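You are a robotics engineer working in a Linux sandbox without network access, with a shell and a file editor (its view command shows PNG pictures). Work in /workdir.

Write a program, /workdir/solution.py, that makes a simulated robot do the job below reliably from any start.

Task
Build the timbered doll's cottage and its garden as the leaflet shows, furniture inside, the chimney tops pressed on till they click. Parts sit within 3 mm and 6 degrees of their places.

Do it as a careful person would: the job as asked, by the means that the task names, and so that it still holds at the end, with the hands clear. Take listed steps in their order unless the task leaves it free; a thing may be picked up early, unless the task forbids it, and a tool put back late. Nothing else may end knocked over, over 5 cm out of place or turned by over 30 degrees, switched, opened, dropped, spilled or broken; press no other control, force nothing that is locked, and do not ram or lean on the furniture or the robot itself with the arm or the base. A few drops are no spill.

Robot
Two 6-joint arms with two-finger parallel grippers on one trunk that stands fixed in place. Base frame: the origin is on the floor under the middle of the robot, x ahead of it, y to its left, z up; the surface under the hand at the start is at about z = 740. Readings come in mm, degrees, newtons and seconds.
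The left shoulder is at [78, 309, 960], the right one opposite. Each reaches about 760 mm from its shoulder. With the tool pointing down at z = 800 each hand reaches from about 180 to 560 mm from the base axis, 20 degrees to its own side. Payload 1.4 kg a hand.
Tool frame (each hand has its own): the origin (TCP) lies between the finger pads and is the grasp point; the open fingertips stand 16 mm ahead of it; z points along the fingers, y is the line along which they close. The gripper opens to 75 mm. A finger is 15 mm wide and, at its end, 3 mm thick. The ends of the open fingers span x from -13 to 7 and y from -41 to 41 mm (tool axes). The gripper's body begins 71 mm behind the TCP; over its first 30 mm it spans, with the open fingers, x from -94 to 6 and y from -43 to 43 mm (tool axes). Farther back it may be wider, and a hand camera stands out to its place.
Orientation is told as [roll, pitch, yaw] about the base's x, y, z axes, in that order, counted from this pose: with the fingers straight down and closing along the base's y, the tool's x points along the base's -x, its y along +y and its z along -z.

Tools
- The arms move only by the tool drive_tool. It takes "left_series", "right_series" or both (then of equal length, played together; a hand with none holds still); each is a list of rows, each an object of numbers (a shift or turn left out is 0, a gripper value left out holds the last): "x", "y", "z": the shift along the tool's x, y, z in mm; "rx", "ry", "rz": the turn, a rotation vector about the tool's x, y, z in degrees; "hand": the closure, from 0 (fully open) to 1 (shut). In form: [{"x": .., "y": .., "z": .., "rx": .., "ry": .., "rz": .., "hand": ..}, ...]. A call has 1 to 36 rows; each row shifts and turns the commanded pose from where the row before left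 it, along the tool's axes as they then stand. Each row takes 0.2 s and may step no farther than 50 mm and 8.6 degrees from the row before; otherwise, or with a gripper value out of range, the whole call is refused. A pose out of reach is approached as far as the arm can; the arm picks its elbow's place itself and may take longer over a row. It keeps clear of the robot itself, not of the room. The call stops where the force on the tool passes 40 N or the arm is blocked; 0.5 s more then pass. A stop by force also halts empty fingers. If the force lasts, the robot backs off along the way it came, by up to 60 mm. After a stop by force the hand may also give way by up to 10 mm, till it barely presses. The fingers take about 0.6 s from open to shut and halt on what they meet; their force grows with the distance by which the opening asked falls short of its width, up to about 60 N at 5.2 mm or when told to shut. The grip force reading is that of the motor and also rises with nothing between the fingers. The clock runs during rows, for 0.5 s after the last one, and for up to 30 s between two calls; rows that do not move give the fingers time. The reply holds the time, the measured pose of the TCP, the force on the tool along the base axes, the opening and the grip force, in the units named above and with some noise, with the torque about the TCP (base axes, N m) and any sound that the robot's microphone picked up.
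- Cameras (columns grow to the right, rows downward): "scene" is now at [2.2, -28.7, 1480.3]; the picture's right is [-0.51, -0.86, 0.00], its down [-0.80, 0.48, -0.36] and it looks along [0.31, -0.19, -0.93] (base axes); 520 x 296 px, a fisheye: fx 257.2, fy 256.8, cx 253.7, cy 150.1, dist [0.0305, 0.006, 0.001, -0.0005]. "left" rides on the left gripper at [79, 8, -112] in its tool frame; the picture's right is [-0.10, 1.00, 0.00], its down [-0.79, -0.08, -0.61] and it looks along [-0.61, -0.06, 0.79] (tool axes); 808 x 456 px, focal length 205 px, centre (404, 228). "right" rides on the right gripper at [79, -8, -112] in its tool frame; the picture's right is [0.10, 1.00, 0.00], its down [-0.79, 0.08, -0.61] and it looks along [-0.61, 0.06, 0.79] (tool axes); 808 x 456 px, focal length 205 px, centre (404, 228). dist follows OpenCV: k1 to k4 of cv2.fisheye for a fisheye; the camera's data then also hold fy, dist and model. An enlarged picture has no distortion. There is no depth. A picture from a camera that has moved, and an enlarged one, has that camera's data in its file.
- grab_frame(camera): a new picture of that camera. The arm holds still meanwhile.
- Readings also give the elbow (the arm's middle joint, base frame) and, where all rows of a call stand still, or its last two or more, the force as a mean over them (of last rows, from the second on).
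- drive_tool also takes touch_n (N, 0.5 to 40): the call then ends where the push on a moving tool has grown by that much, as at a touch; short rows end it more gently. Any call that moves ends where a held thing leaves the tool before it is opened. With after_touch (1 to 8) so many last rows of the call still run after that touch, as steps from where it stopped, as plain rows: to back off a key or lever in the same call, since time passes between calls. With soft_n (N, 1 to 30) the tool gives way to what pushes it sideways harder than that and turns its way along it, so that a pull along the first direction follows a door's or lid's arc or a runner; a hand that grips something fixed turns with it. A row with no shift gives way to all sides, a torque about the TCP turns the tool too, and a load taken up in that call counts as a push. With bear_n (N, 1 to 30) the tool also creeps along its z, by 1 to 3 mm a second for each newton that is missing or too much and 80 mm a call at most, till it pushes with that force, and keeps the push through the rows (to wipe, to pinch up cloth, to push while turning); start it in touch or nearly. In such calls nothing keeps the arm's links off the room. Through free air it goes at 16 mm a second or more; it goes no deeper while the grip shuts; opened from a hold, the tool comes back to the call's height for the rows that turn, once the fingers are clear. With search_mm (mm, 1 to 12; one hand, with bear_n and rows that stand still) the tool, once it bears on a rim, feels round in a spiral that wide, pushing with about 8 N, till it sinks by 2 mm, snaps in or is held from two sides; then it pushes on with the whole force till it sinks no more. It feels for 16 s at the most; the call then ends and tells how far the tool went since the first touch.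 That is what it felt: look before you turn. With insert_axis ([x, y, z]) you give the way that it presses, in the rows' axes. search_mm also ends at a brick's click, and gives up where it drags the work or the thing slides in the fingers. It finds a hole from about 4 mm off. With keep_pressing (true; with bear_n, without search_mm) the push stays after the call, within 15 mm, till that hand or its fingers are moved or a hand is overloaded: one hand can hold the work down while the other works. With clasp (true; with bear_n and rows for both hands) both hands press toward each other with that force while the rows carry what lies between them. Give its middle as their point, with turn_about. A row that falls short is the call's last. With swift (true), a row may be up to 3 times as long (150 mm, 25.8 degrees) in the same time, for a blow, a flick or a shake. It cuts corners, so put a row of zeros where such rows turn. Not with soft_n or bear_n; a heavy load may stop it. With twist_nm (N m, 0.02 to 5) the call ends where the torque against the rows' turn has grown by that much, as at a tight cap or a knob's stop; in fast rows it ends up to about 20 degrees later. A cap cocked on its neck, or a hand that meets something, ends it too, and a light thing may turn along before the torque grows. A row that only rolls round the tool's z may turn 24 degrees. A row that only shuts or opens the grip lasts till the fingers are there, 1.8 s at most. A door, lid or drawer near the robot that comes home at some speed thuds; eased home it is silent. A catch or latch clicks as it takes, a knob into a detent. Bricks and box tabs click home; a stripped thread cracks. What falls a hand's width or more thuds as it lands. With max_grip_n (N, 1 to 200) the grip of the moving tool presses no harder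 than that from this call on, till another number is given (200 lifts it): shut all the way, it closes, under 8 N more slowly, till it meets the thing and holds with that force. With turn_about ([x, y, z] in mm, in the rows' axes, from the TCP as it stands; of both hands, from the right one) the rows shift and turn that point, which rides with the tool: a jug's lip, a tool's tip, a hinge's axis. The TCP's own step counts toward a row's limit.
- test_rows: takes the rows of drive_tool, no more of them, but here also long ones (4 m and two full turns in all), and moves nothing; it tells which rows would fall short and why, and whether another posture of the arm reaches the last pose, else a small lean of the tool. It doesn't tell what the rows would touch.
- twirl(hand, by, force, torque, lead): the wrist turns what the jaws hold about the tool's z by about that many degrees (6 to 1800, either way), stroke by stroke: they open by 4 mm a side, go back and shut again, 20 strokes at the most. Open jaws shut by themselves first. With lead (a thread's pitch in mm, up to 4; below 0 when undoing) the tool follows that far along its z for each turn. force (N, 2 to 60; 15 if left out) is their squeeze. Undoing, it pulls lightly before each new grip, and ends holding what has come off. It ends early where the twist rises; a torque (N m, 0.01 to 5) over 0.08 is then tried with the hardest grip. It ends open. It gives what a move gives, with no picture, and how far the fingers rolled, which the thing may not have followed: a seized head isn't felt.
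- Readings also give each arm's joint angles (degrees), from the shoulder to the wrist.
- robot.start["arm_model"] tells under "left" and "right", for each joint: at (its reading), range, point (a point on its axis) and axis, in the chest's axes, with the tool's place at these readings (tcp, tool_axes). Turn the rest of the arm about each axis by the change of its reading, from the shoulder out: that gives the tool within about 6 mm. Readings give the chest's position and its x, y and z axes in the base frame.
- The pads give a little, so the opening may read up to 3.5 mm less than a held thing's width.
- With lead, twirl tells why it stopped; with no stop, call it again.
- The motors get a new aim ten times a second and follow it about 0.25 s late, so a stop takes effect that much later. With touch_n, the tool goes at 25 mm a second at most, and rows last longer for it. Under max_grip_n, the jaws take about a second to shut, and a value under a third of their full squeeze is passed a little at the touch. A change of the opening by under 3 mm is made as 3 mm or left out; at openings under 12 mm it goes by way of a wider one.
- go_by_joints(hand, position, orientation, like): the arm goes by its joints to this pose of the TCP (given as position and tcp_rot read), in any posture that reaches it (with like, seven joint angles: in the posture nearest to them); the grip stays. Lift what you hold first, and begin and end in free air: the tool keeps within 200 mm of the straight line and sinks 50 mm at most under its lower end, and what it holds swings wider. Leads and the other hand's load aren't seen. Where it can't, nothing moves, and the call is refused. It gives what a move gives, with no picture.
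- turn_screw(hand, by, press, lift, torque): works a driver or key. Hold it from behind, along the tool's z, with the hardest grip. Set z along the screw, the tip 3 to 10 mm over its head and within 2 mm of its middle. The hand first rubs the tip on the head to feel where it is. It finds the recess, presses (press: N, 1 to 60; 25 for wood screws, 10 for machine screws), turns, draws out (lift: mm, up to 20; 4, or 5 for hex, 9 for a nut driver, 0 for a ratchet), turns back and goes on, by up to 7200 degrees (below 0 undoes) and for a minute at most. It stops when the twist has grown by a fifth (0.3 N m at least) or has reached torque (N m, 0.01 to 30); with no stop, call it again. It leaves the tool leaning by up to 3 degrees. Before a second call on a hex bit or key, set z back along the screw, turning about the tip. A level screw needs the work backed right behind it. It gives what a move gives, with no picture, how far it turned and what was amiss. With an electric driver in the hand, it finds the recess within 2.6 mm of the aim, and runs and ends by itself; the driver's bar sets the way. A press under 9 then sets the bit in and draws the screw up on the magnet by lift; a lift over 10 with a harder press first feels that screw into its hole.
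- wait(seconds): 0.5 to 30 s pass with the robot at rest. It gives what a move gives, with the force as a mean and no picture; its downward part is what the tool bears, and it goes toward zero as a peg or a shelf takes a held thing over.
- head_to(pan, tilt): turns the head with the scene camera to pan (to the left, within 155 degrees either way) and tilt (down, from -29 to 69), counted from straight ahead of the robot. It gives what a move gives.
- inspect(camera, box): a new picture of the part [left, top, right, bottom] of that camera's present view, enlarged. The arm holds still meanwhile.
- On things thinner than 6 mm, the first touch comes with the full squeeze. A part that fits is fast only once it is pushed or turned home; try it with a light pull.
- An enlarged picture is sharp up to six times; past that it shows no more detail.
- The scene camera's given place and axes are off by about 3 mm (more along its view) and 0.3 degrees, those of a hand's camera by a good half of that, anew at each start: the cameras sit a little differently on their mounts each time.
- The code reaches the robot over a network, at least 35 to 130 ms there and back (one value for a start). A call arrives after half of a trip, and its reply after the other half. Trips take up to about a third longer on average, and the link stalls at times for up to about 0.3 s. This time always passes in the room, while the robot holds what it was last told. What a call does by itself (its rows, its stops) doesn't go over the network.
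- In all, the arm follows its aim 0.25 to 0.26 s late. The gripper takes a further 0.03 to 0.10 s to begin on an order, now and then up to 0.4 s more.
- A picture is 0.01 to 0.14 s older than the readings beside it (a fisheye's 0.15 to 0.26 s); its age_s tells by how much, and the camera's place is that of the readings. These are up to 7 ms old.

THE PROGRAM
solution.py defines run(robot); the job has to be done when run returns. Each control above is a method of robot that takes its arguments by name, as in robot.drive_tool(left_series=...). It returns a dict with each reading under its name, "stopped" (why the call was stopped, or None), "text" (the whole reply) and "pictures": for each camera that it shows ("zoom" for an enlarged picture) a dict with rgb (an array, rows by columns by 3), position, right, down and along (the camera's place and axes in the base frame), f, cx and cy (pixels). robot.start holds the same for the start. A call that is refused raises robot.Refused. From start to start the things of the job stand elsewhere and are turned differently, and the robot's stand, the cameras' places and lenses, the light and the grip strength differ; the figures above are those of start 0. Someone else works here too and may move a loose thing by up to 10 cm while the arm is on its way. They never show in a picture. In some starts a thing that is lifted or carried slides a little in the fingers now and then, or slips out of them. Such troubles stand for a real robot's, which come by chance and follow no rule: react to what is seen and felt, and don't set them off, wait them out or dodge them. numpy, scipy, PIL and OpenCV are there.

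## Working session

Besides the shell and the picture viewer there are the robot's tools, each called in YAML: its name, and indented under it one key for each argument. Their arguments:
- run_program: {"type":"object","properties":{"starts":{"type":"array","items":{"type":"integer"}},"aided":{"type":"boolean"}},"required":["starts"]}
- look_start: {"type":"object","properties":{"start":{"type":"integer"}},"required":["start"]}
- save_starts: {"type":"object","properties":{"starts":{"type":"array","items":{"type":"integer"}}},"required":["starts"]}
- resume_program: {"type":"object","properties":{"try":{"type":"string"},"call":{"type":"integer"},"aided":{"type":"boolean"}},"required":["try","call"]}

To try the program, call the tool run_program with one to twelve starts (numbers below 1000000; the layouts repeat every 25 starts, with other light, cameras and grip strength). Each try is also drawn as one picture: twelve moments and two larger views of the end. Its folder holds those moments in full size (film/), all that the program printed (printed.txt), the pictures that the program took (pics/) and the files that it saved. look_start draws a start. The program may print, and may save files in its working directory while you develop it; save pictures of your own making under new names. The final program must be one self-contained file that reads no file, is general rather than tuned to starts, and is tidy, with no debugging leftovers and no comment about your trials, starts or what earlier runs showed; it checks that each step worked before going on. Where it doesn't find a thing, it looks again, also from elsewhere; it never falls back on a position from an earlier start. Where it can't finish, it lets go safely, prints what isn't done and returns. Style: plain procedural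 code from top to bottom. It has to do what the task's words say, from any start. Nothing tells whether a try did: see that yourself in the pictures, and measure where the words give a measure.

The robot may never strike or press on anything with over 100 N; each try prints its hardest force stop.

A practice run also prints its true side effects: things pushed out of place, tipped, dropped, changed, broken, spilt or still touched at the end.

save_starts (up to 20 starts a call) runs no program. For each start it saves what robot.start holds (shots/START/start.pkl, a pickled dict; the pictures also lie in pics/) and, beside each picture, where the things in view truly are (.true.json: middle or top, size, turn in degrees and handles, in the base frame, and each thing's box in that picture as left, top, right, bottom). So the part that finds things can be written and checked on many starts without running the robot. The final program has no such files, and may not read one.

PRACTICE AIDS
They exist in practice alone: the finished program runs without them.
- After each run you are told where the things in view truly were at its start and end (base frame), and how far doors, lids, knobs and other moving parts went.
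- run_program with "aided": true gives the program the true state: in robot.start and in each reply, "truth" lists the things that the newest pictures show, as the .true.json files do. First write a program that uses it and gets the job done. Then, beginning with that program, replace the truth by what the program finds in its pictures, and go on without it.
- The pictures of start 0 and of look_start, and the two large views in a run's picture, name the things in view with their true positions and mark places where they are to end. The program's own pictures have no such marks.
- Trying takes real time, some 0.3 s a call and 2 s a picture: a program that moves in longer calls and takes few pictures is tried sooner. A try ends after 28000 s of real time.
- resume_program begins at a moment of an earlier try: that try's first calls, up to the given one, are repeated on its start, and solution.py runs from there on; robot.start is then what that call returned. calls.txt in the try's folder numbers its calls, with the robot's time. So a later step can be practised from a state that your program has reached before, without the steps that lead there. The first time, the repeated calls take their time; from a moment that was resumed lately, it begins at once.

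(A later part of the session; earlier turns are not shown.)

```bash
cd /workdir; cat src/c_see.py src/d_arm.py
```

```text
# ---------------------------------------------------------------------------
# Pictures: projecting shapes into them and fitting poses to their edges
# ---------------------------------------------------------------------------

BLOOM = 0.22  # pixels by which a bright face seems to spread into a black one


def camera_pose(picture):
    R = np.column_stack([picture["right"], picture["down"], picture["along"]])
    u, _, vt = np.linalg.svd(R)
    return pose(picture["position"], u @ vt)


def make_view(picture, T):
    """A picture without distortion, with the pose of its camera."""
    image = np.asarray(picture["rgb"], np.float32)
    return {"image": cv2.GaussianBlur(image, (0, 0), 0.7), "T": T, "f": float(picture["f"]),
            "centre": np.array([picture["cx"], picture["cy"]], float) - 0.5,
            "size": np.array(image.shape[1::-1]), "gain": np.ones(3)}


def project(view, points):
    """Pixels and depths of points."""
    local = apply(inverse(view["T"]), points)
    depth = np.maximum(local[..., 2], 1e-3)
    return view["centre"] + view["f"] * local[..., :2] / depth[..., None], local[..., 2]


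def rays(view, pixels):
    """Directions through pixels, scaled to unit depth."""
    local = np.c_[(pixels - view["centre"]) / view["f"], np.ones(len(pixels))]
    return local @ view["T"][:3, :3].T


def sample(view, pixels):
    flat = pixels.reshape(-1, 2).astype(np.float32)
    rows = -(-len(flat) // 1000)
    grid = np.resize(flat, (rows, 1000, 2))
    got = cv2.remap(view["image"], grid, None, cv2.INTER_LINEAR, borderMode=cv2.BORDER_REPLICATE)
    return got.reshape(-1, 3)[:len(flat)].reshape(pixels.shape[:-1] + (3,))


def lit(colour, up):
    """How a colour looks on a face whose normal points so far up: sides are dim and warm, highlights subdued."""
    colour = colour * (1 - np.float32([0.45, 0.48, 0.52]) * (1 - np.clip(up, -0.5, 1)))
    return np.minimum(colour, 0.35 * colour + 128)


def cast(bodies, origin, directions):
    """What rays meet first: its depth, its colour and its normal."""
    n = len(directions)
    depth, facing = np.full(n, np.inf), np.tile(Z, (n, 1))
    colour = np.tile(np.array(TABLE, float), (n, 1))
    for form, T in bodies:
        o = apply(inverse(T), origin)
        d = directions @ T[:3, :3]
        per = (1 / np.where(np.abs(d) < 1e-9, 1e-9, d)).astype(np.float32)
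        a, b = (form["low"].min(0) - o) * per, (form["high"].max(0) - o) * per
        near = np.flatnonzero(np.maximum(np.minimum(a, b).max(1), 0) <= np.maximum(a, b).min(1))
        enter, leave = 0.0, np.inf
        for k in range(3):
            a = (form["low"][:, k] - o[k]).astype(np.float32) * per[near, k, None]
            b = (form["high"][:, k] - o[k]).astype(np.float32) * per[near, k, None]
            enter, leave = np.maximum(enter, np.minimum(a, b)), np.minimum(leave, np.maximum(a, b))
        ray, part = np.nonzero(enter <= leave)
        if not len(ray):
            continue
        ray = near[ray]
        normals = form["planes"][part, :, :3]
        rate = np.einsum("ijk,ik->ij", normals, d[ray])
        rate[np.abs(rate) < 1e-9] = 1e-9
        t = -(form["planes"][..., :3] @ o + form["planes"][..., 3])[part] / rate
        entering = np.where(rate < 0, t, -np.inf)
        face, first = entering.argmax(1), entering.max(1)
        hit = np.flatnonzero((first <= np.where(rate > 0, t, np.inf).min(1)) & (first > 0) & (first < depth[ray]))
        hit = hit[np.argsort(-first[hit])]
        depth[ray[hit]], colour[ray[hit]] = first[hit], form["colours"][part[hit]]
        facing[ray[hit]] = normals[hit, face[hit]] @ T[:3, :3].T
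    return depth, colour, facing


def visible_edges(view, bodies, wanted, pitch=5.0, most=900):
    """Points on the edges of the wanted bodies that should show, with the colours on both sides."""
    origin = view["T"][:3, 3]
    found = []
    for index in wanted:
        form, T = bodies[index]
        facing = np.einsum("ijk,ik->ij", form["sides"], apply(inverse(T), origin) - form["at"]) > 0
        pixel, depth = project(view, apply(T, form["at"]))
        keep = np.where(form["smooth"], facing[:, 0] != facing[:, 1], facing.any(1))
        keep &= (depth > 20) & (pixel > 4).all(1) & (pixel < view["size"] - 5).all(1)
        keep = np.flatnonzero(keep)
        run = project(view, apply(T, form["at"][keep] + 0.1 * form["along"][keep]))[0] - pixel[keep]
        share = np.linalg.norm(run, axis=1) * 10 * form["length"][keep] / pitch
        share *= min(1, 2 * most / (np.minimum(share, 1).sum() + 1))
        chosen = form["lot"][keep] < share
        keep, run = keep[chosen], unit(run[chosen])
        found.append((np.full(len(keep), index), keep, form["at"][keep], pixel[keep], depth[keep],
                      np.c_[-run[:, 1], run[:, 0]]))
    body, number, at, pixel, depth, normal = (np.concatenate(column) for column in zip(*found))
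    n = len(body)
    met, colour, facing = cast(bodies, origin, rays(view, np.r_[pixel, pixel - normal, pixel + normal]))
    _, before, after = lit(colour, facing[:, 2:]).reshape(3, n, 3)
    masked = (before[:, 0] < 0) | (after[:, 0] < 0)
    keep = (met[:n] > depth - 0.15) & (np.linalg.norm(after - before, axis=1) > 14) & ~masked
    return {"body": body[keep], "number": number[keep], "at": at[keep], "normal": normal[keep],
            "before": before[keep], "after": after[keep]}


def edge_points(edges, bodies):
    points = np.zeros_like(edges["at"])
    for index in np.unique(edges["body"]):
        mine = edges["body"] == index
        points[mine] = apply(bodies[index][1], edges["at"][mine])
    return points


def edge_response(view, edges, pixel, reach):
    """How steep the picture is at whole pixels along each edge's normal, and how much it looks like that edge."""
    steps = np.arange(-reach - 2, reach + 3)
    profile = sample(view, pixel[:, None] + steps[None, :, None] * edges["normal"][:, None]) / view["gain"]
    slope = np.linalg.norm(profile[:, 3:-1] - profile[:, 1:-3], axis=2)
    logs = np.log(profile + 20)
    before, after = logs[:, :-4] - np.log(edges["before"] + 20)[:, None], logs[:, 4:] - np.log(edges["after"] + 20)[:, None]
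    miss = colour_miss(before, 0.6, 0.25) + colour_miss(after, 0.6, 0.25) + colour_miss(after - before, 0.45, 0.18)
    strength = (slope / (0.15 * np.linalg.norm(edges["after"] - edges["before"], axis=1)[:, None] + 6)) ** 2
    return slope, strength / (1 + strength) * 1.6 / (1 + miss)


def colour_miss(ratio, shade_scale, hue_scale):
    """The squared size of a logarithmic colour ratio, with shade forgiven more than hue."""
    shade = ratio.mean(-1, keepdims=True)
    return (shade[..., 0] / shade_scale) ** 2 + ((ratio - shade) ** 2).sum(-1) / hue_scale ** 2


def edge_matches(view, edges, pixel, reach):
    """For each edge point the three best places along its normal, and their quality."""
    slope, quality = edge_response(view, edges, pixel, reach + 1)
    left, middle, right = slope[:, :-2], slope[:, 1:-1], slope[:, 2:]
    quality = np.where((middle >= left) & (middle > right), quality[:, 1:-1], 0)
    offset = np.arange(-reach, reach + 1) + 0.5 * (left - right) / np.minimum(left - 2 * middle + right, -1e-6)
    light = edges["after"].sum(1), edges["before"].sum(1)
    offset += BLOOM * ((light[0] - light[1]) / (light[0] + light[1]))[:, None]
    best = np.argsort(-quality, axis=1)[:, :3]
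    return np.take_along_axis(offset, best, 1), np.take_along_axis(quality, best, 1)


def edge_gradient(view, points, normal):
    """How far an edge point moves along its normal in the picture, per millimetre in space."""
    local = apply(inverse(view["T"]), points)
    g = np.c_[normal, -(normal * local[:, :2]).sum(1) / local[:, 2]] * (view["f"] / local[:, 2:])
    return g @ view["T"][:3, :3].T


def pick_matches(offset, quality, moved, sigma):
    """The residual and weight of the match that best suits the present fit."""
    residual = offset - moved[:, None]
    weight = np.where(quality > 0.12, quality, 0) / (1 + (residual / sigma) ** 2) ** 2
    best = weight.argmax(1)[:, None]
    return np.take_along_axis(residual, best, 1)[:, 0], np.take_along_axis(weight, best, 1)[:, 0]


def spread(mm, degrees):
    """The covariance of a pose from its standard deviations."""
    return np.diag(np.r_[np.broadcast_to(mm, 3), np.radians(np.broadcast_to(degrees, 3))] ** 2.0)


def best_shift(view, edges, pixel, reach):
    """The shift of all edge points in the picture that most of them agree with."""
    quality = edge_response(view, edges, pixel, reach)[1]
    grid = np.mgrid[-reach:reach + 1, -reach:reach + 1].reshape(2, -1).T
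    grid = grid[np.linalg.norm(grid, axis=1) <= reach]
    heading = np.round(np.arctan2(edges["normal"][:, 1], edges["normal"][:, 0]) * 12 / np.pi).astype(int) % 24
    votes = np.zeros(len(grid))
    for h in np.unique(heading):
        mine = heading == h
        at = grid @ unit(edges["normal"][mine].mean(0))
        votes += np.interp(at, np.arange(-reach, reach + 1), quality[mine].sum(0)) / mine.sum() ** 0.25
    return grid[votes.argmax()]


def view_slack(view, point):
    """How far what one view tells of a pose may be off, however sharp it is: most of all along its line of sight."""
    sight = point - view["T"][:3, 3]
    slack = spread(0.15, 0.2)
    slack[:3, :3] += np.outer(sight, sight) * 0.005 ** 2
    return slack


def fit(views, bodies, wanted, T, cov, camera=False, reaches=(5, 3, 2), search=0, most=900):
    """Refines the pose T, of the wanted bodies or of the camera, so that their edges meet those seen.

    Returns the pose, its covariance and the share of the edges that were found.
    """
    prior, information = T, np.linalg.inv(cov)
    bodies, views = list(bodies), list(views)
    for stage, reach in enumerate(([search] if search else []) + list(reaches)):
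        if camera:
            views = [dict(view, T=T) for view in views]
        else:
            for index in wanted:
                bodies[index] = (bodies[index][0], T)
        groups = []
        for view in views:
            edges = visible_edges(view, bodies, wanted, 3.0, most)
            if len(edges["at"]) < 6:
                continue
            points = edge_points(edges, bodies)
            pixel = project(view, points)[0]
            g = edge_gradient(view, points, edges["normal"])
            J = np.c_[g, np.cross(points - T[:3, 3], g)] * (-1 if camera else 1)
            slack = view_slack(view, T[:3, 3]) * (len(views) > 1)
            if search and stage == 0:
                offset = edges["normal"] @ best_shift(view, edges, pixel, reach)
                groups.append((J, np.tile(offset[:, None], 3), np.full((len(J), 3), 0.2), slack))
            else:
                groups.append((J, *edge_matches(view, edges, pixel, reach), slack))
        if not groups:
            return prior, cov, 0.0
        away, twists = twist_between(prior, T), np.zeros((len(groups), 6))
        for sigma in np.geomspace(reach * 0.9, max(0.7, reach * 0.3), 6):
            told, met = [], []
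            for (J, offset, quality, slack), own in zip(groups, twists):
                residual, weight = pick_matches(offset, quality, J @ own, sigma)
                weighted = J.T * weight / (1.5 * max(1.0, sigma)) ** 2
                damping = np.linalg.inv(np.eye(6) + weighted @ J @ slack)
                told.append((damping @ weighted @ J, damping @ weighted @ (residual + J @ own), slack))
                met.append((weight > 0.08) & (np.abs(residual) < 1.2))
            normal_matrix = information + sum(A for A, _, _ in told)
            twist = np.linalg.solve(normal_matrix, sum(b for _, b, _ in told) - information @ away)
            twists = [twist + slack @ (b - A @ twist) for A, b, slack in told]
        T = nudged(T, twist)
    return T, np.linalg.inv(normal_matrix), float(np.concatenate(met).mean())
# ---------------------------------------------------------------------------
# Arms: kinematics, and learning how the true hand differs from its readings
# ---------------------------------------------------------------------------

HANDS = ("left", "right")
JOINTS = [0, 1, 3, 4, 5, 6]
STRAIGHT_ELBOW = 22.0
# Unknowns of an arm: shift and tilt of its foot, and per joint its offset, sag and backlash,
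# and the shift and turn of its camera on the mount.
FOOT, OFFSET, SAG, BACKLASH, MOUNT = (slice(k, k + 6) for k in range(0, 30, 6))
ARM_DOUBT = np.r_[[12.0] * 3, [0.012] * 3, [2.0] * 6, 0.01, 0.15, 0.15, 0.5, 0.5, 0.01,
                  0.12, 0.04, 0.04, 0.04, 0.1, 0.1, [1.7] * 3, [0.003] * 3]
MODEL_NOISE = spread(0.3, 0.07)


def read_pose(reply, hand):
    R = Rotation.from_euler("xyz", reply[hand + "_tcp_rot"], degrees=True).as_matrix()
    return pose(reply[hand + "_position"], R @ DOWN)


def make_arm(start, hand):
    model = start["arm_model"][hand]
    chest = np.array([0.0, 0.0, np.round(start["chest position"][2])])
    u, _, vt = np.linalg.svd(np.array(model["tool_axes"]).T)
    arm = {"hand": hand, "at": np.array(model["at"])[JOINTS], "range": np.array(model["range"])[JOINTS],
           "points": np.array(model["point"])[JOINTS] + chest, "axes": unit(np.array(model["axis"])[JOINTS]),
           "tool": pose(model["tcp"] + chest, u @ vt)}
    arm.update(q=arm["at"].copy(), aim=arm["tool"], lean=np.zeros(6), kit=np.eye(4), held=None,
               width=start[hand + "_gripper_width"], errors=np.zeros(30), doubt=np.diag(ARM_DOUBT ** 2),
               mount=inverse(arm["tool"]) @ camera_pose(start["pictures"][hand]), bias=np.zeros(6),
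               lens=dict(make_view(start["pictures"][hand], None), image=None))
    square = np.array([0, 0, 90, 90, 90, 0.0])
    arm["tool"], arm["points"], arm["axes"] = chain(arm, square)
    arm["at"] = square
    return arm


def chain(arm, q):
    """The tool's pose and the joints' points and axes at the angles q, as the robot reckons them."""
    R, t = np.eye(3), np.zeros(3)
    points, axes = np.zeros((6, 3)), np.zeros((6, 3))
    for i, angle in enumerate(np.radians(q - arm["at"])):
        points[i], axes[i] = R @ arm["points"][i] + t, R @ arm["axes"][i]
        R = R @ rodrigues(arm["axes"][i] * angle)
        t = points[i] - R @ arm["points"][i]
    return pose(t, R) @ arm["tool"], points, axes


def jacobian(point, points, axes):
    """The twist at a point per degree of each joint."""
    return np.radians(np.vstack([np.cross(axes, point - points).T, axes.T]))


def solve_joints(arm, T):
    """Joint angles for reckoned tool poses, elbow up, and how far the poses lie out of reach."""
    P, A = arm["points"], arm["axes"]
    whole = T @ inverse(arm["tool"])
    R = whole[..., :3, :3]
    wrist = R @ [P[5, 0], P[5, 1], P[4, 2]] + whole[..., :3, 3] - P[0]
    azimuth = np.arctan2(wrist[..., 1], wrist[..., 0])
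    c, s = np.cos(azimuth)[..., None], np.sin(azimuth)[..., None]
    radial, across = c * R[..., 0, :] + s * R[..., 1, :], c * R[..., 1, :] - s * R[..., 0, :]
    pitch, swing = np.arctan2(radial[..., 2], R[..., 2, 2]), -np.arcsin(np.clip(across[..., 2], -1, 1))
    roll = np.arctan2(across[..., 0], across[..., 1])
    drop = P[3, 2] - P[4, 2]
    out = np.hypot(wrist[..., 0], wrist[..., 1]) + P[0, 0] + drop * np.sin(pitch) - P[1, 0]
    up = wrist[..., 2] + P[0, 2] + drop * np.cos(pitch) - P[1, 2]
    upper, fore = np.linalg.norm(P[2] - P[1]), np.linalg.norm(P[3] - P[2])
    span = np.hypot(out, up)
    bend = np.arccos(np.clip((span ** 2 - upper ** 2 - fore ** 2) / (2 * upper * fore), -1, 1))
    shoulder = np.arctan2(out, up) - np.arctan2(fore * np.sin(bend), upper + fore * np.cos(bend))
    elbow = bend - np.arctan2(P[3, 0] - P[2, 0], P[3, 2] - P[2, 2])
    change = [azimuth * A[0, 2], shoulder, elbow, pitch - shoulder - elbow, swing * A[4, 0], roll * A[5, 2]]
    return arm["at"] + np.degrees(np.stack(change, -1)), span - upper - fore


def foot_of(arm, errors):
    return arm["kit"] @ turned(pose(errors[FOOT][:3]), rodrigues(errors[FOOT][3:]), arm["points"][0])


def true_chain(arm, q, lean, errors=None):
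    """The tool's true pose in the kit's frame, with the joints' points, axes and loads."""
    errors = arm["errors"] if errors is None else errors
    T, P, A = chain(arm, q)
    weights = ((1, 12, P[1:3].mean(0)), (2, 10, P[2:4].mean(0)), (3, 6, P[4]), (5, 8, P[5] + 40 * T[:3, 2]))
    load = sum(newtons / 1000 * (np.cross(centre - P, -Z) * A).sum(1) * (np.arange(6) <= link)
               for link, newtons, centre in weights)
    T, P, A = chain(arm, q + errors[OFFSET] + errors[SAG] * load - errors[BACKLASH] * lean)
    foot = foot_of(arm, errors)
    return foot @ T, apply(foot, P), A @ foot[:3, :3].T, load


def mount_of(arm, errors=None):
    return nudged(arm["mount"], (arm["errors"] if errors is None else errors)[MOUNT])


def camera_model(arm, q, errors):
    """The hand camera's true pose, and its derivative by the arm's unknowns."""
    T, P, A, load = true_chain(arm, q, arm["lean"], errors)
    camera = T @ mount_of(arm, errors)
    J = jacobian(camera[:3, 3], P, A)
    K, R, O = arm["kit"][:3, :3], T[:3, :3], np.zeros((3, 3))
    foot = np.block([[K, np.cross(K.T, camera[:3, 3] - P[0]).T], [O, K]])
    return camera, np.hstack([foot, J, J * load, -J * arm["lean"], np.block([[R, O], [O, R]])])


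def learn_arm(arm, q, camera, cov):
    """A Kalman step: the camera was seen to be there at the angles q."""
    errors = arm["errors"]
    for _ in range(3):
        expected, H = camera_model(arm, q, errors)
        gain = arm["doubt"] @ H.T @ np.linalg.inv(H @ arm["doubt"] @ H.T + cov)
        errors = arm["errors"] + gain @ (twist_between(expected, camera) + H @ (errors - arm["errors"]))
    arm["errors"], arm["doubt"] = errors, arm["doubt"] - gain @ H @ arm["doubt"]


def rough_joints(arm, goals):
    """The readings at which the tool is near true poses, and a cost that is infinite out of reach."""
    q, beyond = solve_joints(arm, inverse(foot_of(arm, arm["errors"])) @ goals)
    q = q - arm["errors"][OFFSET]
    room = np.minimum(q - arm["range"][:, 0], arm["range"][:, 1] - q)
    room[..., 2] = np.minimum(room[..., 2], q[..., 2] - STRAIGHT_ELBOW)
    room[..., 4] -= 8
    cost = (np.clip(1 - (room - 6) / 16, 0, None) ** 2).sum(-1)
    return q, np.where((room.min(-1) > 6) & (beyond < 0), cost, np.inf)


def joints_for(arm, goal):
    """The readings at which the tool truly is at goal."""
    q = rough_joints(arm, goal)[0]
    return q - arm["errors"][SAG] * true_chain(arm, q, np.zeros(6))[3]


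def tool_of(arm):
    return true_chain(arm, arm["q"], arm["lean"])[0]


def note_joints(arm, q):
    arm["lean"] = np.clip(arm["lean"] + np.where(np.abs(q - arm["q"]) > 0.04, q - arm["q"], 0) / 0.15, -1, 1)
    arm["q"] = q


def read_joints(arm, reply):
    """The joint angles that best agree with all readings of a reply."""
    q = np.array(reply[arm["hand"] + "_joint angles"])[JOINTS]
    T, P, A = chain(arm, q)
    weight = np.r_[[1 / 0.12] * 3, [1 / 0.0012] * 3]
    J = np.vstack([jacobian(T[:3, 3], P, A) * weight[:, None], np.eye(6) / 0.05])
    miss = np.r_[twist_between(T, read_pose(reply, arm["hand"])) * weight, np.zeros(6)]
    return q + np.linalg.lstsq(J, miss, rcond=None)[0]


def rows_through(start, poses):
    """Rows of drive_tool that take the commanded pose from start through the poses."""
    rows = []
    for goal in poses:
        distance, angle = gap(start, goal)
        count = int(max(distance / 48, angle / 8.4)) + 1
        twist = twist_between(start, goal) / count
        for _ in range(count):
            local = np.r_[twist[:3] @ start[:3, :3], np.degrees(twist[3:] @ start[:3, :3])]
            rows.append(dict(zip(("x", "y", "z", "rx", "ry", "rz"), local.tolist())))
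            start = nudged(start, twist)
    return rows
```

```bash
cd /workdir; cat src/e_plan.py src/e_route.py
```

```text
# ---------------------------------------------------------------------------
# Planning: clearances, paths and grips
# ---------------------------------------------------------------------------

TRAVEL_ROOM = 14.0  # what a travelling arm keeps clear, as it trails its command
LEVERS = np.radians([700, 700, 480, 300, 230, 170.0])  # millimetres per degree of each joint, at the most


def other_hand(hand):
    return HANDS[1 - HANDS.index(hand)]


def link_poses(T, points, axes):
    ends = [points[1], points[2], points[3], apply(T, WRIST)]
    along = [unit(b - a) for a, b in zip(ends, ends[1:])]
    return [pose(a, np.column_stack([np.cross(axes[2], z), axes[2], z])) for a, z in zip(ends, along)]


def finger_poses(T, width):
    return [T @ pose((0, side * max(width, 0) / 2, 0)) for side in (-1, 1)]


def arm_bodies(arm, q=None):
    T, P, A, _ = true_chain(arm, arm["q"] if q is None else q, arm["lean"])
    return ([(PALM_MASK, T)] + list(zip(FINGER_MASKS, finger_poses(T, arm["width"])))
            + list(zip(LINK_MASKS, link_poses(T, P, A))))


def part_pose(job, part):
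    return tool_of(job["arms"][part["hand"]]) @ part["in hand"] if part["hand"] else part["T"]


def goal_of(job, part):
    """Where a part belongs, given how the part that takes it has come to sit."""
    if part["kind"] not in BEARERS:
        return part["goal"]
    bearer = bearer_of(job, part)
    nominal = min(variants(KINDS[bearer["kind"]], bearer["goal"]), key=lambda T: gap(T, bearer["T"])[1])
    return bearer["T"] @ inverse(nominal) @ part["goal"]


def bearer_of(job, part):
    return next((other for other in job["parts"] if other["kind"] == BEARERS.get(part["kind"])), None)


def part_bodies(job, without=()):
    return [(KINDS[part["kind"]]["shape"], part_pose(job, part)) for part in job["parts"]
            if (part["hand"] or part["T"] is not None) and not any(part is other for other in without)]


def obstacles(bodies):
    """The planes and bounding boxes of all solids of bodies, in the kit's frame."""
    planes, low, high = [], [], []
    for form, T in bodies:
        planes.append(form["planes"] @ inverse(T))
        middle, half = apply(T, (form["low"] + form["high"]) / 2), (form["high"] - form["low"]) / 2 @ np.abs(T[:3, :3].T)
        low.append(middle - half)
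        high.append(middle + half)
    return np.concatenate(planes), np.concatenate(low), np.concatenate(high)


def surroundings(job, hand, without=(), other_arm=True):
    """What an arm and its load have to keep clear of."""
    arm = job["arms"][hand]
    return obstacles(FIXED + [(ROOM, np.eye(4)), (TRUNK, arm["kit"])] + part_bodies(job, [arm["held"], *without])
                     + arm_bodies(job["arms"][other_hand(hand)]) * other_arm)


def clearance(around, points, limit):
    """The least distance from points to the obstacles, up to limit; negative inside of them."""
    planes, low, high = around
    near = np.flatnonzero((low < points.max(0) + limit).all(1) & (high > points.min(0) - limit).all(1))
    apart = 0.0
    for k in range(3):
        apart = apart + np.maximum(np.maximum(low[near, k] - points[:, k, None], points[:, k, None] - high[near, k]), 0) ** 2
    i, j = np.nonzero(apart < limit ** 2)
    if not len(i):
        return limit
    distance = (np.einsum("ijk,ik->ij", planes[near[j], :, :3], points[i]) + planes[near[j], :, 3]).max(1)
    return min(limit, np.where(apart[i, j] > 0, np.maximum(distance, np.sqrt(apart[i, j])), distance).min())


def finger_points(T, width):
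    points = FINGER_SKIN + [0, width / 2, 0]
    return apply(T, np.r_[points, points * [1, -1, 1]])


def arm_clearance(arm, around, q, width, limit, load=None):
    """How clear the arm is at the angles q; its palm and links are given some room of their own."""
    T, P, A, _ = true_chain(arm, q, np.zeros(6))
    least = clearance(around, finger_points(T, width), limit)
    if load is not None:
        least = clearance(around, apply(T, load), max(least, 0.1)) if least > 0 else least
    for points in [apply(T, PALM_SKIN)] + [apply(L, link) for L, link in zip(link_poses(T, P, A), LINK_SKINS)]:
        if least > 0:
            least = min(least, clearance(around, points, least + 5) - 5)
    return least


def load_of(arm):
    part = arm["held"]
    return apply(part["in hand"], KINDS[part["kind"]]["skin"]) if part else None


def way_is_clear(room_at, a, b):
    """Walks from the angles a to b in steps that the clearance found allows."""
    length, done = np.linalg.norm((b - a) * LEVERS) + 1e-6, 0.0
    while done < 1:
        room = room_at(a + (b - a) * done)
        if room < 0:
            return False
        done += (room + 7) / length
    return True


def plan_path(job, hand, goal):
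    """Joint angles to pass on the way to goal, or None."""
    arm, around = job["arms"][hand], surroundings(job, hand)
    start, load = arm["q"], load_of(arm)
    ends = [min(TRAVEL_ROOM, arm_clearance(arm, around, q, arm["width"], TRAVEL_ROOM, load) - 1) for q in (start, goal)]

    def room_at(q):
        needed = min(end + 0.25 * np.linalg.norm((q - at) * LEVERS) for end, at in zip(ends, (start, goal)))
        return arm_clearance(arm, around, q, arm["width"], 36, load) - min(needed, TRAVEL_ROOM)

    if ends[1] < 0:
        return None
    if way_is_clear(room_at, start, goal):
        return [goal]
    low, high = arm["range"][:, 0] + 8, arm["range"][:, 1] - 8
    low[2], low[4], high[4] = STRAIGHT_ELBOW + 8, 20, 160
    trees = [[(start, [])], [(goal, [])]]
    for attempt in range(400):
        mine, theirs = trees[attempt % 2], trees[1 - attempt % 2]
        q, trail = mine[job["dice"].integers(len(mine))]
        lift = np.array([0, -1.0, 0.3, 0.7, 0, 0]) * job["dice"].uniform(4, 30)
        new = np.clip(q + lift + job["dice"].normal(0, min(2 + attempt / 4, 22), 6), low, high)
        if room_at(new) < 0 or not way_is_clear(room_at, q, new):
            continue
        mine.append((new, trail + [q]))
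        for there, rest in sorted(theirs, key=lambda node: np.linalg.norm((node[0] - new) * LEVERS))[:2]:
            if way_is_clear(room_at, new, there):
                path = trail + [q, new, there] + rest[::-1]
                return (path[::-1] if attempt % 2 else path)[1:]
    return None


# ---------------------------------------------------------------------------
# Grips, and routes from where a part is to where it belongs
# ---------------------------------------------------------------------------

GROUND_CORNER, GROUND_SIZE = np.array([-400, -650]), np.array([600, 1300])  # of the height map, in cells of 1 mm
MARGINS, MARGIN_COSTS = (1, 2, 4, 7), np.array([np.inf, 3.0, 1.2, 0.4, 0.0])
LEANS = (0, -3, 3, -6, 6, -9, 9, -12, 12, -15, 15, -18, 18)  # of the pads, where the arm cannot reach otherwise
BACK_OFF = 35.0
TABLE_COST, HANDOVER_COST = 6.0, 8.0


def ground_under(bodies, ground):
    """A height map with bodies added."""
    ground = ground.copy()
    for form, T in bodies:
        corners = apply(T, form["points"])[:, :2] - GROUND_CORNER
        (x0, y0), (x1, y1) = np.clip([corners.min(0), corners.max(0) + 1], 0, GROUND_SIZE).astype(int)
        spots = np.mgrid[x0:x1, y0:y1, :1].reshape(3, -1).T + np.r_[GROUND_CORNER + 0.5, 0]
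        tops = 1e5 * (1 - cast([(form, T)], 1e5 * Z, spots - 1e5 * Z)[0])
        ground[x0:x1, y0:y1] = np.maximum(ground[x0:x1, y0:y1], tops.reshape(x1 - x0, y1 - y0))
    return ground


def ground_of(job, without=()):
    if "ground" not in job:
        job["ground"] = ground_under(FIXED + [(LEAFLET, np.eye(4))], np.full(GROUND_SIZE, TABLE_Z, np.float32))
        job["ground"][:max(0, int(job["arms"]["left"]["kit"][0, 3] + PLATFORM[0] - GROUND_CORNER[0]))] = PLATFORM[1]
    return ground_under(part_bodies(job, list(without) + [part for part in job["parts"] if part["hand"]]), job["ground"])


def cells_of(points):
    """Where points lie in a flattened height map."""
    x, y = (np.clip(points[..., k] - GROUND_CORNER[k], 0, GROUND_SIZE[k] - 1).astype(np.int32) for k in (0, 1))
    return x * np.int32(GROUND_SIZE[1]) + y


def widened(ground):
    """The height map grown by each of the margins."""
    return [cv2.dilate(ground, cv2.getStructuringElement(cv2.MORPH_ELLIPSE, (2 * r + 1, 2 * r + 1))).ravel() + 0.7 * r - 0.4
            for r in MARGINS]


def spread_out(poses, points):
    """Points, alike or each pose's own, as all the poses place them."""
    poses = poses.astype(np.float32)
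    return points.astype(np.float32) @ np.swapaxes(poses[..., :3, :3], -1, -2) + poses[..., None, :3, 3]


def hand_distance(points, width, slack):
    """How far points in the tool's frame are from a hand that closes to width from slack a side wider."""
    x, y, z = points[..., 0], np.abs(points[..., 1]) - width / 2, points[..., 2]
    heights, rears, thicks = np.array(FINGER)[::-1].T
    finger = np.maximum.reduce([z - 16, x - FINGER_FRONT, 0.7 * (np.interp(z, heights, rears) - x),
                                y - slack - np.interp(z, heights, thicks), 5 * (0.9 - y)])
    palm = np.maximum.reduce([z + 56, np.abs(points[..., 1]) - 50, -102 - x, x - 108, np.minimum(x - 12, z + 96)])
    return np.minimum(finger, palm)


def grips_of(kind):
    """All ways to take a kind of part: the tool's poses in its frame, the widths, the costs and the pads' middles."""
    if "grips" in kind:
        return kind["grips"]
    planes, grips, dice = kind["shape"]["planes"], [], np.random.default_rng(0)
    heights, rears, _ = np.array(FINGER)[::-1].T
    for rank, (axis, bounds) in enumerate(kind["faces"]):
        normal, extent = np.eye(3)[axis], np.ptp(bounds, axis=1)
        width, narrow = extent[axis], np.delete(extent, axis).min() < 14
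        ticks = [[b.mean()] if k == axis else np.arange(b[0] + 0.75, b[1], 1.5) for k, b in enumerate(bounds)]
        face = np.stack(np.meshgrid(*ticks), -1).reshape(-1, 3)
        for side in (1, -1):
            surface = face + side * normal * (width / 2 - 0.2)
            face = face[(surface @ planes[..., :3].transpose(0, 2, 1) + planes[:, None, :, 3]).max(2).min(0) < 0.8]
        pitch = np.clip(extent / 8, 3, 12)
        spots = np.unique(np.round((face - bounds.mean(1)) / pitch), axis=0) * pitch + bounds.mean(1)
        for angle in range(0, 360, 10):
            for side in (1, -1):
                z = turn(normal, angle) @ np.roll(normal, 1)
                R = np.column_stack([np.cross(side * normal, z), side * normal, z])
                tips = np.concatenate([spots - ahead * z for ahead in ((9, 12, 14.5) if narrow else (9,))])
                x, _, depth = np.moveaxis((face - tips[:, None]) @ R, -1, 0)
                inset = np.minimum.reduce([16 - depth, depth + 17, FINGER_FRONT - x, 0.7 * (x - np.interp(depth, heights, rears))])
                weight = np.clip(inset / 4, 0, 1)
                keep = (weight.sum(1) > 1) & (depth.min(1) > -45)
                weight, tips, swallowed = weight[keep], tips[keep], -depth[keep].min(1)
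                area = weight.sum(1)
                pad = weight @ face / area[:, None]
                span = weight @ (face ** 2).sum(1) / area - (pad ** 2).sum(1)
                cost = (12 / (span + 1) + 8 / (area + 1) + np.linalg.norm((pad - kind["middle"])[:, :2], axis=1) / 18
                        + np.maximum(0, swallowed - 5) / 40)
                G = np.tile(pose(R=R), (len(tips), 1, 1))
                G[:, :3, 3] = tips
                room = hand_distance((kind["skin"] - tips[:, None]) @ R, width, 6).min(1, initial=9)
                cost = cost + np.clip((3 - room) / 1.5, 0, None) ** 2
                keep = np.flatnonzero((room > 0.9) & (cost < 14))
                keep = keep[np.argsort(cost[keep] + dice.random(len(keep)))[:7 if z[2] > 0.2 else 12 if rank else 45]]
                grips.append((G[keep], np.full(len(keep), width), cost[keep], pad[keep]))
    kind["grips"] = dict(zip(("G", "width", "cost", "pad"), (np.concatenate(column) for column in zip(*grips))))
    return kind["grips"]


def variants(kind, T):
    """The poses that put a part where T does."""
    return np.array([T @ flat_pose(0, 0, 0, angle) for angle in kind["turns"] or range(0, 360, 15)])


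def leaned(tools, pads, degrees):
    """Tool poses turned about the pads, so that the line they close along is out of level."""
    R = Rotation.from_rotvec(unit(np.cross(tools[:, :3, 1], Z)) * np.radians(degrees)).as_matrix()
    tools = tools.copy()
    tools[:, :3, :3], tools[:, :3, 3] = R @ tools[:, :3, :3], pads + np.einsum("ijk,ik->ij", R, tools[:, :3, 3] - pads)
    return tools


def reach_costs(arm, tools, rise):
    """What speaks against tool poses for the arm itself, which also has to rise and back off from them."""
    cost = np.full(len(tools), np.inf)
    k = np.flatnonzero((tools[:, 2, 2] < 0.2) & (np.abs(tools[:, 2, 1]) < 0.55) & ((tools[:, 2] @ HAND_CORNERS.T).min(1) > TABLE_Z))
    cost[k] = (np.arccos(np.clip(-tools[k, 2, 2], -1, 1)) / 0.9) ** 2 + 4 * tools[k, 2, 1] ** 2
    for before, after in ((0, 0), (rise, 0), (0, -BACK_OFF)):
        cost[k] += rough_joints(arm, pose(before * Z) @ tools[k] @ pose(after * Z))[1] / 3
        k = k[np.isfinite(cost[k])]
    return cost


def room_costs(tools, widths, grounds):
    """What speaks against tool poses in a height map's surroundings."""
    level = np.zeros(len(tools), int)
    k = np.arange(len(tools))
    for points, least in ((PALM_SWEEP, len(MARGINS)), (FINGER_SWEEP, 1)):
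        local = points if least > 1 else points + np.sign(points[:, 1:2]) * widths[k, None, None] / 2 * Y
        placed = spread_out(tools[k], local)
        cells, level[:] = cells_of(placed), 0
        level[k] = least - 1 + sum((placed[..., 2] > ground[cells]).all(1) for ground in grounds[least - 1:])
        k = np.flatnonzero(level >= least)
    return MARGIN_COSTS[level]


def stances(arm, grips, poses, rise, grounds=None, leans=(0,)):
    """For each grip the least cost of holding a part at one of the poses, which pose that is, and the lean."""
    tools = (poses[None] @ grips["G"][:, None]).reshape(-1, 4, 4)
    pads = spread_out(poses, grips["pad"]).transpose(1, 0, 2).reshape(-1, 3)
    widths, cost, lean = np.repeat(grips["width"], len(poses)), np.full(len(tools), np.inf), np.zeros(len(tools))
    for degrees in leans:
        k = np.flatnonzero(np.isinf(cost) & (tools[:, 2, 2] < 0.2) & (np.abs(tools[:, 2, 1]) < (0.1 if degrees else 1)))
        if len(k):
            tried = leaned(tools[k], pads[k], degrees)
            cost[k], lean[k] = reach_costs(arm, tried, rise) + (degrees != 0) * (2 + abs(degrees) / 4), degrees
            tools[k] = np.where(np.isfinite(cost[k])[:, None, None], tried, tools[k])
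    if grounds is not None:
        k = np.flatnonzero(np.isfinite(cost))
        for some in np.array_split(k, len(k) // 500 + 1):
            cost[some] += room_costs(tools[some], widths[some], grounds)
    which = cost.reshape(-1, len(poses)).argmin(1)
    best = np.arange(len(which)) * len(poses) + which
    return {"cost": cost[best], "T": poses[which], "lean": lean[best], "tool": tools[best]}


def goal_stances(job, part, arm, grips, grounds):
    """Stances at a part's goal. A panel may be let go part way down its grooves, or leaning in their mouths."""
    kind, depth, best = KINDS[part["kind"]], part["depth"], None
    ways = [(depth, LEANS[:1], 0), (25, LEANS[:1], 1.5), (8, LEANS[1:], 1.5)][:3 if depth > 25 else 1]
    for sunk, leans, extra in ways:
        if best is None or (best["cost"] + grips["cost"]).min() > extra + 2:
            way = stances(arm, grips, variants(kind, shifted(goal_of(job, part), (depth - sunk) * Z)), sunk + 16, grounds, leans)
            way.update(cost=way["cost"] + extra, sunk=np.full(len(way["cost"]), sunk))
            if best is not None:
                kept = best["cost"] <= way["cost"]
                for name in way:
                    way[name][kept] = best[name][kept]
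            best = way
    return best


def resting_places(job, kind, ground):
    """Free places on the mat where a part can be put down in between."""
    rests = [rest for rest in rests_of(kind, 0.25) if rest[2, 3] + kind["middle"] @ rest[2, :3] > 4]
    if not rests:
        return np.zeros((0, 4, 4))
    dice, count = job["dice"], 1500
    middle = (job["arms"]["left"]["kit"] @ [380, 0, 0, 1])[:2]
    spots = dice.uniform((MAT_BOX[0], middle[1] - 330), (MAT_BOX[1], middle[1] + 330), (count, 2))
    poses = np.array([flat_pose(*spot, 0, dice.uniform(0, 360)) @ rests[dice.integers(len(rests))] for spot in spots])
    cells = cells_of(spread_out(poses, kind["skin"][::1 + len(kind["skin"]) // 300]))
    off_mat = np.uint8(np.abs(ground) > 0.5)
    room = cv2.distanceTransform(1 - off_mat, cv2.DIST_L2, 3).ravel()[cells].min(1)
    order = np.argsort(np.linalg.norm(spots - middle, axis=1) / 12 - np.minimum(room, 30) + dice.uniform(0, 12, count))
    return poses[order[room[order] > 6][:70]]


def handover_costs(kind, grips):
    """For each pair of grips, what speaks against two hands having them at once, and the part's turn between them."""
    turns = np.array([flat_pose(0, 0, 0, angle) for angle in kind["turns"] or (0, 90, 180, 270)])
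    between = np.linalg.inv(grips["G"])[:, None, None] @ turns[None, None] @ grips["G"][None, :, None]
    room = np.full(between.shape[:3], -1.0)
    a, b, c = np.nonzero(between[..., 2, 2] < 0.5)
    for some in np.array_split(np.arange(len(a)), len(a) // 2000 + 1):
        points = HAND_OUTLINE + np.sign(HAND_OUTLINE[:, 1:2]) * (grips["width"][b[some], None, None] / 2) * Y
        room[a[some], b[some], c[some]] = hand_distance(spread_out(between[a[some], b[some], c[some]], points),
                                                        grips["width"][a[some], None], 6).min(1)
    room = np.minimum(room, room.transpose(1, 0, 2)[..., -np.arange(len(turns))])
    cost = np.where(room > 3, np.clip((9 - room) / 4, 0, None) ** 2, np.inf)
    return cost.min(2), turns[cost.argmin(2)]


def meeting_pose(job, giver, given, taken):
    """A pose in the air at which a part can pass from one grip to another, or None."""
    arms = job["arms"][giver], job["arms"][other_hand(giver)]
    poses = np.tile(np.eye(4), (4000, 1, 1))
    poses[:, :3, :3] = Rotation.from_quat(job["dice"].normal(size=(len(poses), 4))).as_matrix()
    poses[:, :3, 3] = apply(arms[0]["kit"], job["dice"].uniform((330, -120, 930), (480, 120, 1050), (len(poses), 3)))
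    cost = sum(rough_joints(arm, poses @ G @ pose(-back * Z))[1] / 2 + (poses @ G)[:, 2, 2] / 2
               for arm, G in zip(arms, (given, taken)) for back in (0, 60))
    for k in np.argsort(cost)[:25]:
        if np.isfinite(cost[k]):
            q = [rough_joints(arm, poses[k] @ G)[0] for arm, G in zip(arms, (given, taken))]
            arounds = [surroundings(job, arm["hand"], other_arm=False) for arm in arms]
            links = obstacles(arm_bodies(arms[0], q[0])[3:])
            if (all(arm_clearance(arm, around, angles, 30, 30) >= 25 for arm, around, angles in zip(arms, arounds, q))
                    and arm_clearance(arms[1], links, q[1], 30, 20) >= 15):
                return poses[k]
    return None


def some_of(grips, k):
    return {name: column[k] for name, column in grips.items()}


def rise_at(part, T):
    """How far a part at T has to be lifted to be well free."""
    return 12 + (part["depth"] if gap(T, part["goal"])[0] < part["depth"] + 5 else 13)


def arm_fits(job, part, hand, tool):
    """Whether the arm's links are clear with its tool there, and the robot will let its hand so near to itself."""
    arm = job["arms"][hand]
    q = joints_for(arm, tool)
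    T, P, A, _ = true_chain(arm, q, np.zeros(6))
    around = surroundings(job, hand, [part], other_arm=False)
    return (all(clearance(around, apply(L, link), 15) > 12 for L, link in zip(link_poses(T, P, A), LINK_SKINS))
            and clearance(obstacles([(TRUNK, np.eye(4))]), finger_points(chain(arm, q)[0], FULL_OPENING), 25) > 20)


def bad_luck(part, hand, tools):
    """What speaks against tool poses that are like those which have been tried before."""
    cost = np.zeros(len(tools))
    for tried_hand, tried in part["tried"]:
        unlike = np.linalg.norm(tools[:, :3, 3] - tried[:3, 3], axis=1) / 15 + np.linalg.norm(tools[:, :3, :3] - tried[:3, :3], axis=(1, 2))
        cost += 1.5 * np.clip(1 - unlike, 0, 1) * (tried_hand == hand)
    return cost


def next_leg(job, part):
    """The best next thing to do with a part: to "take" it, or else to bring it to the "goal", "table" or other "hand"."""
    kind, arms = KINDS[part["kind"]], [job["arms"][hand] for hand in HANDS]
    ground = ground_of(job, [part])
    grounds, grips = widened(ground), grips_of(kind)

    def at_goal(grips):
        return [goal_stances(job, part, arm, grips, grounds) for arm in arms]

    if part["hand"]:
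        held = {"G": inverse(part["in hand"])[None], "width": np.array([part["width"]]), "cost": np.zeros(1), "pad": part["pad"][None]}
        ends = at_goal(held)
        h = HANDS.index(part["hand"])
        if ends[h]["cost"][0] < part["expected"] + 2 and arm_fits(job, part, HANDS[h], ends[h]["tool"][0]):
            return dict(some_of(ends[h], 0), to="goal")
        grips = {name: np.concatenate([held[name], grips[name]]) for name in grips}
        start = np.full((2, len(grips["G"])), np.inf)
        start[h, 0] = 0
    else:
        picks = [stances(arm, grips, variants(kind, part["T"]), rise_at(part, part["T"]), grounds, LEANS) for arm in arms]
        start = np.array([pick["cost"] + bad_luck(part, hand, pick["tool"]) for hand, pick in zip(HANDS, picks)]) + grips["cost"]
    ends = at_goal(grips)
    end = np.array([stance["cost"] for stance in ends])
    places, table, pair, few = [], np.zeros((0,) + end.shape), np.zeros((0, 0)), np.zeros(0, int)
    if (start + end).min() > start.min() + (end + grips["cost"]).min() + TABLE_COST or np.isinf(start + end).all():
        noise = job["dice"].exponential(1.5, end.shape[1])
        ranked = [np.argsort(cost + noise)[:np.isfinite(cost).sum()] for cost in [*start, *(end + grips["cost"])]]
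        many, few = (np.unique(np.concatenate([order[:count] for order in ranked])) for count in (200, 45))
        places = resting_places(job, kind, ground)
        table = np.full((len(places),) + end.shape, np.inf)
        for m, place in enumerate(places):
            for h, arm in enumerate(arms):
                table[m, h, many] = stances(arm, some_of(grips, many), variants(kind, place)[::1 + 2 * (not kind["turns"])], 40)["cost"]
        pair, pair_turns = handover_costs(kind, some_of(grips, few))
    checked = {}
    for _ in range(150):
        to_go = end
        for _ in range(2):
            onward = to_go + grips["cost"]
            by_table = table + (table + onward).min((1, 2), keepdims=True) + TABLE_COST
            by_hand = np.full(end.shape + (len(few),), np.inf)
            by_hand[:, few] = pair + onward[::-1, None, few] + HANDOVER_COST
            options = np.array([end, by_table.min(0, initial=np.inf), by_hand.min(2, initial=np.inf)])
            to_go = options.min(0)
        h, g = np.unravel_index((start + to_go).argmin(), end.shape)
        if np.isinf(start[h, g] + to_go[h, g]):
            break
        way = options[:, h, g].argmin()
        if way == 0:
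            leg = dict(some_of(ends[h], g), to="goal")
            if not arm_fits(job, part, HANDS[h], leg["tool"]):
                end[h, g] = np.inf
                continue
        elif way == 1:
            m = by_table[:, h, g].argmin()
            if m not in checked:
                checked[m] = [stances(arm, some_of(grips, many), variants(kind, places[m]), 40, grounds) for arm in arms]
                table[m][:, many] = [stance["cost"] for stance in checked[m]]
                continue
            leg = dict(some_of(checked[m][h], np.searchsorted(many, g)), to="table")
            if not arm_fits(job, part, HANDS[h], leg["tool"]):
                table[m, h, g] = np.inf
                continue
        else:
            a, b = np.searchsorted(few, g), by_hand[h, g].argmin()
            leg = dict(some_of(grips, few[b]), to="hand", turn=pair_turns[a, b], expected=end[1 - h, few[b]])
            leg["T"] = meeting_pose(job, HANDS[h], grips["G"][g], leg["turn"] @ leg["G"])
            if leg["T"] is None:
                pair[a, b] = np.inf
                continue
        if part["hand"]:
            return leg
        if arm_fits(job, part, HANDS[h], picks[h]["tool"][g]):
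            return {**some_of(picks[h], g), **some_of(grips, g), "to": "take", "hand": HANDS[h], "then": leg,
                    "total": start[h, g] + to_go[h, g], "expected": end[h, g] if way == 0 else -np.inf}
        start[h, g] = np.inf
    return None
```

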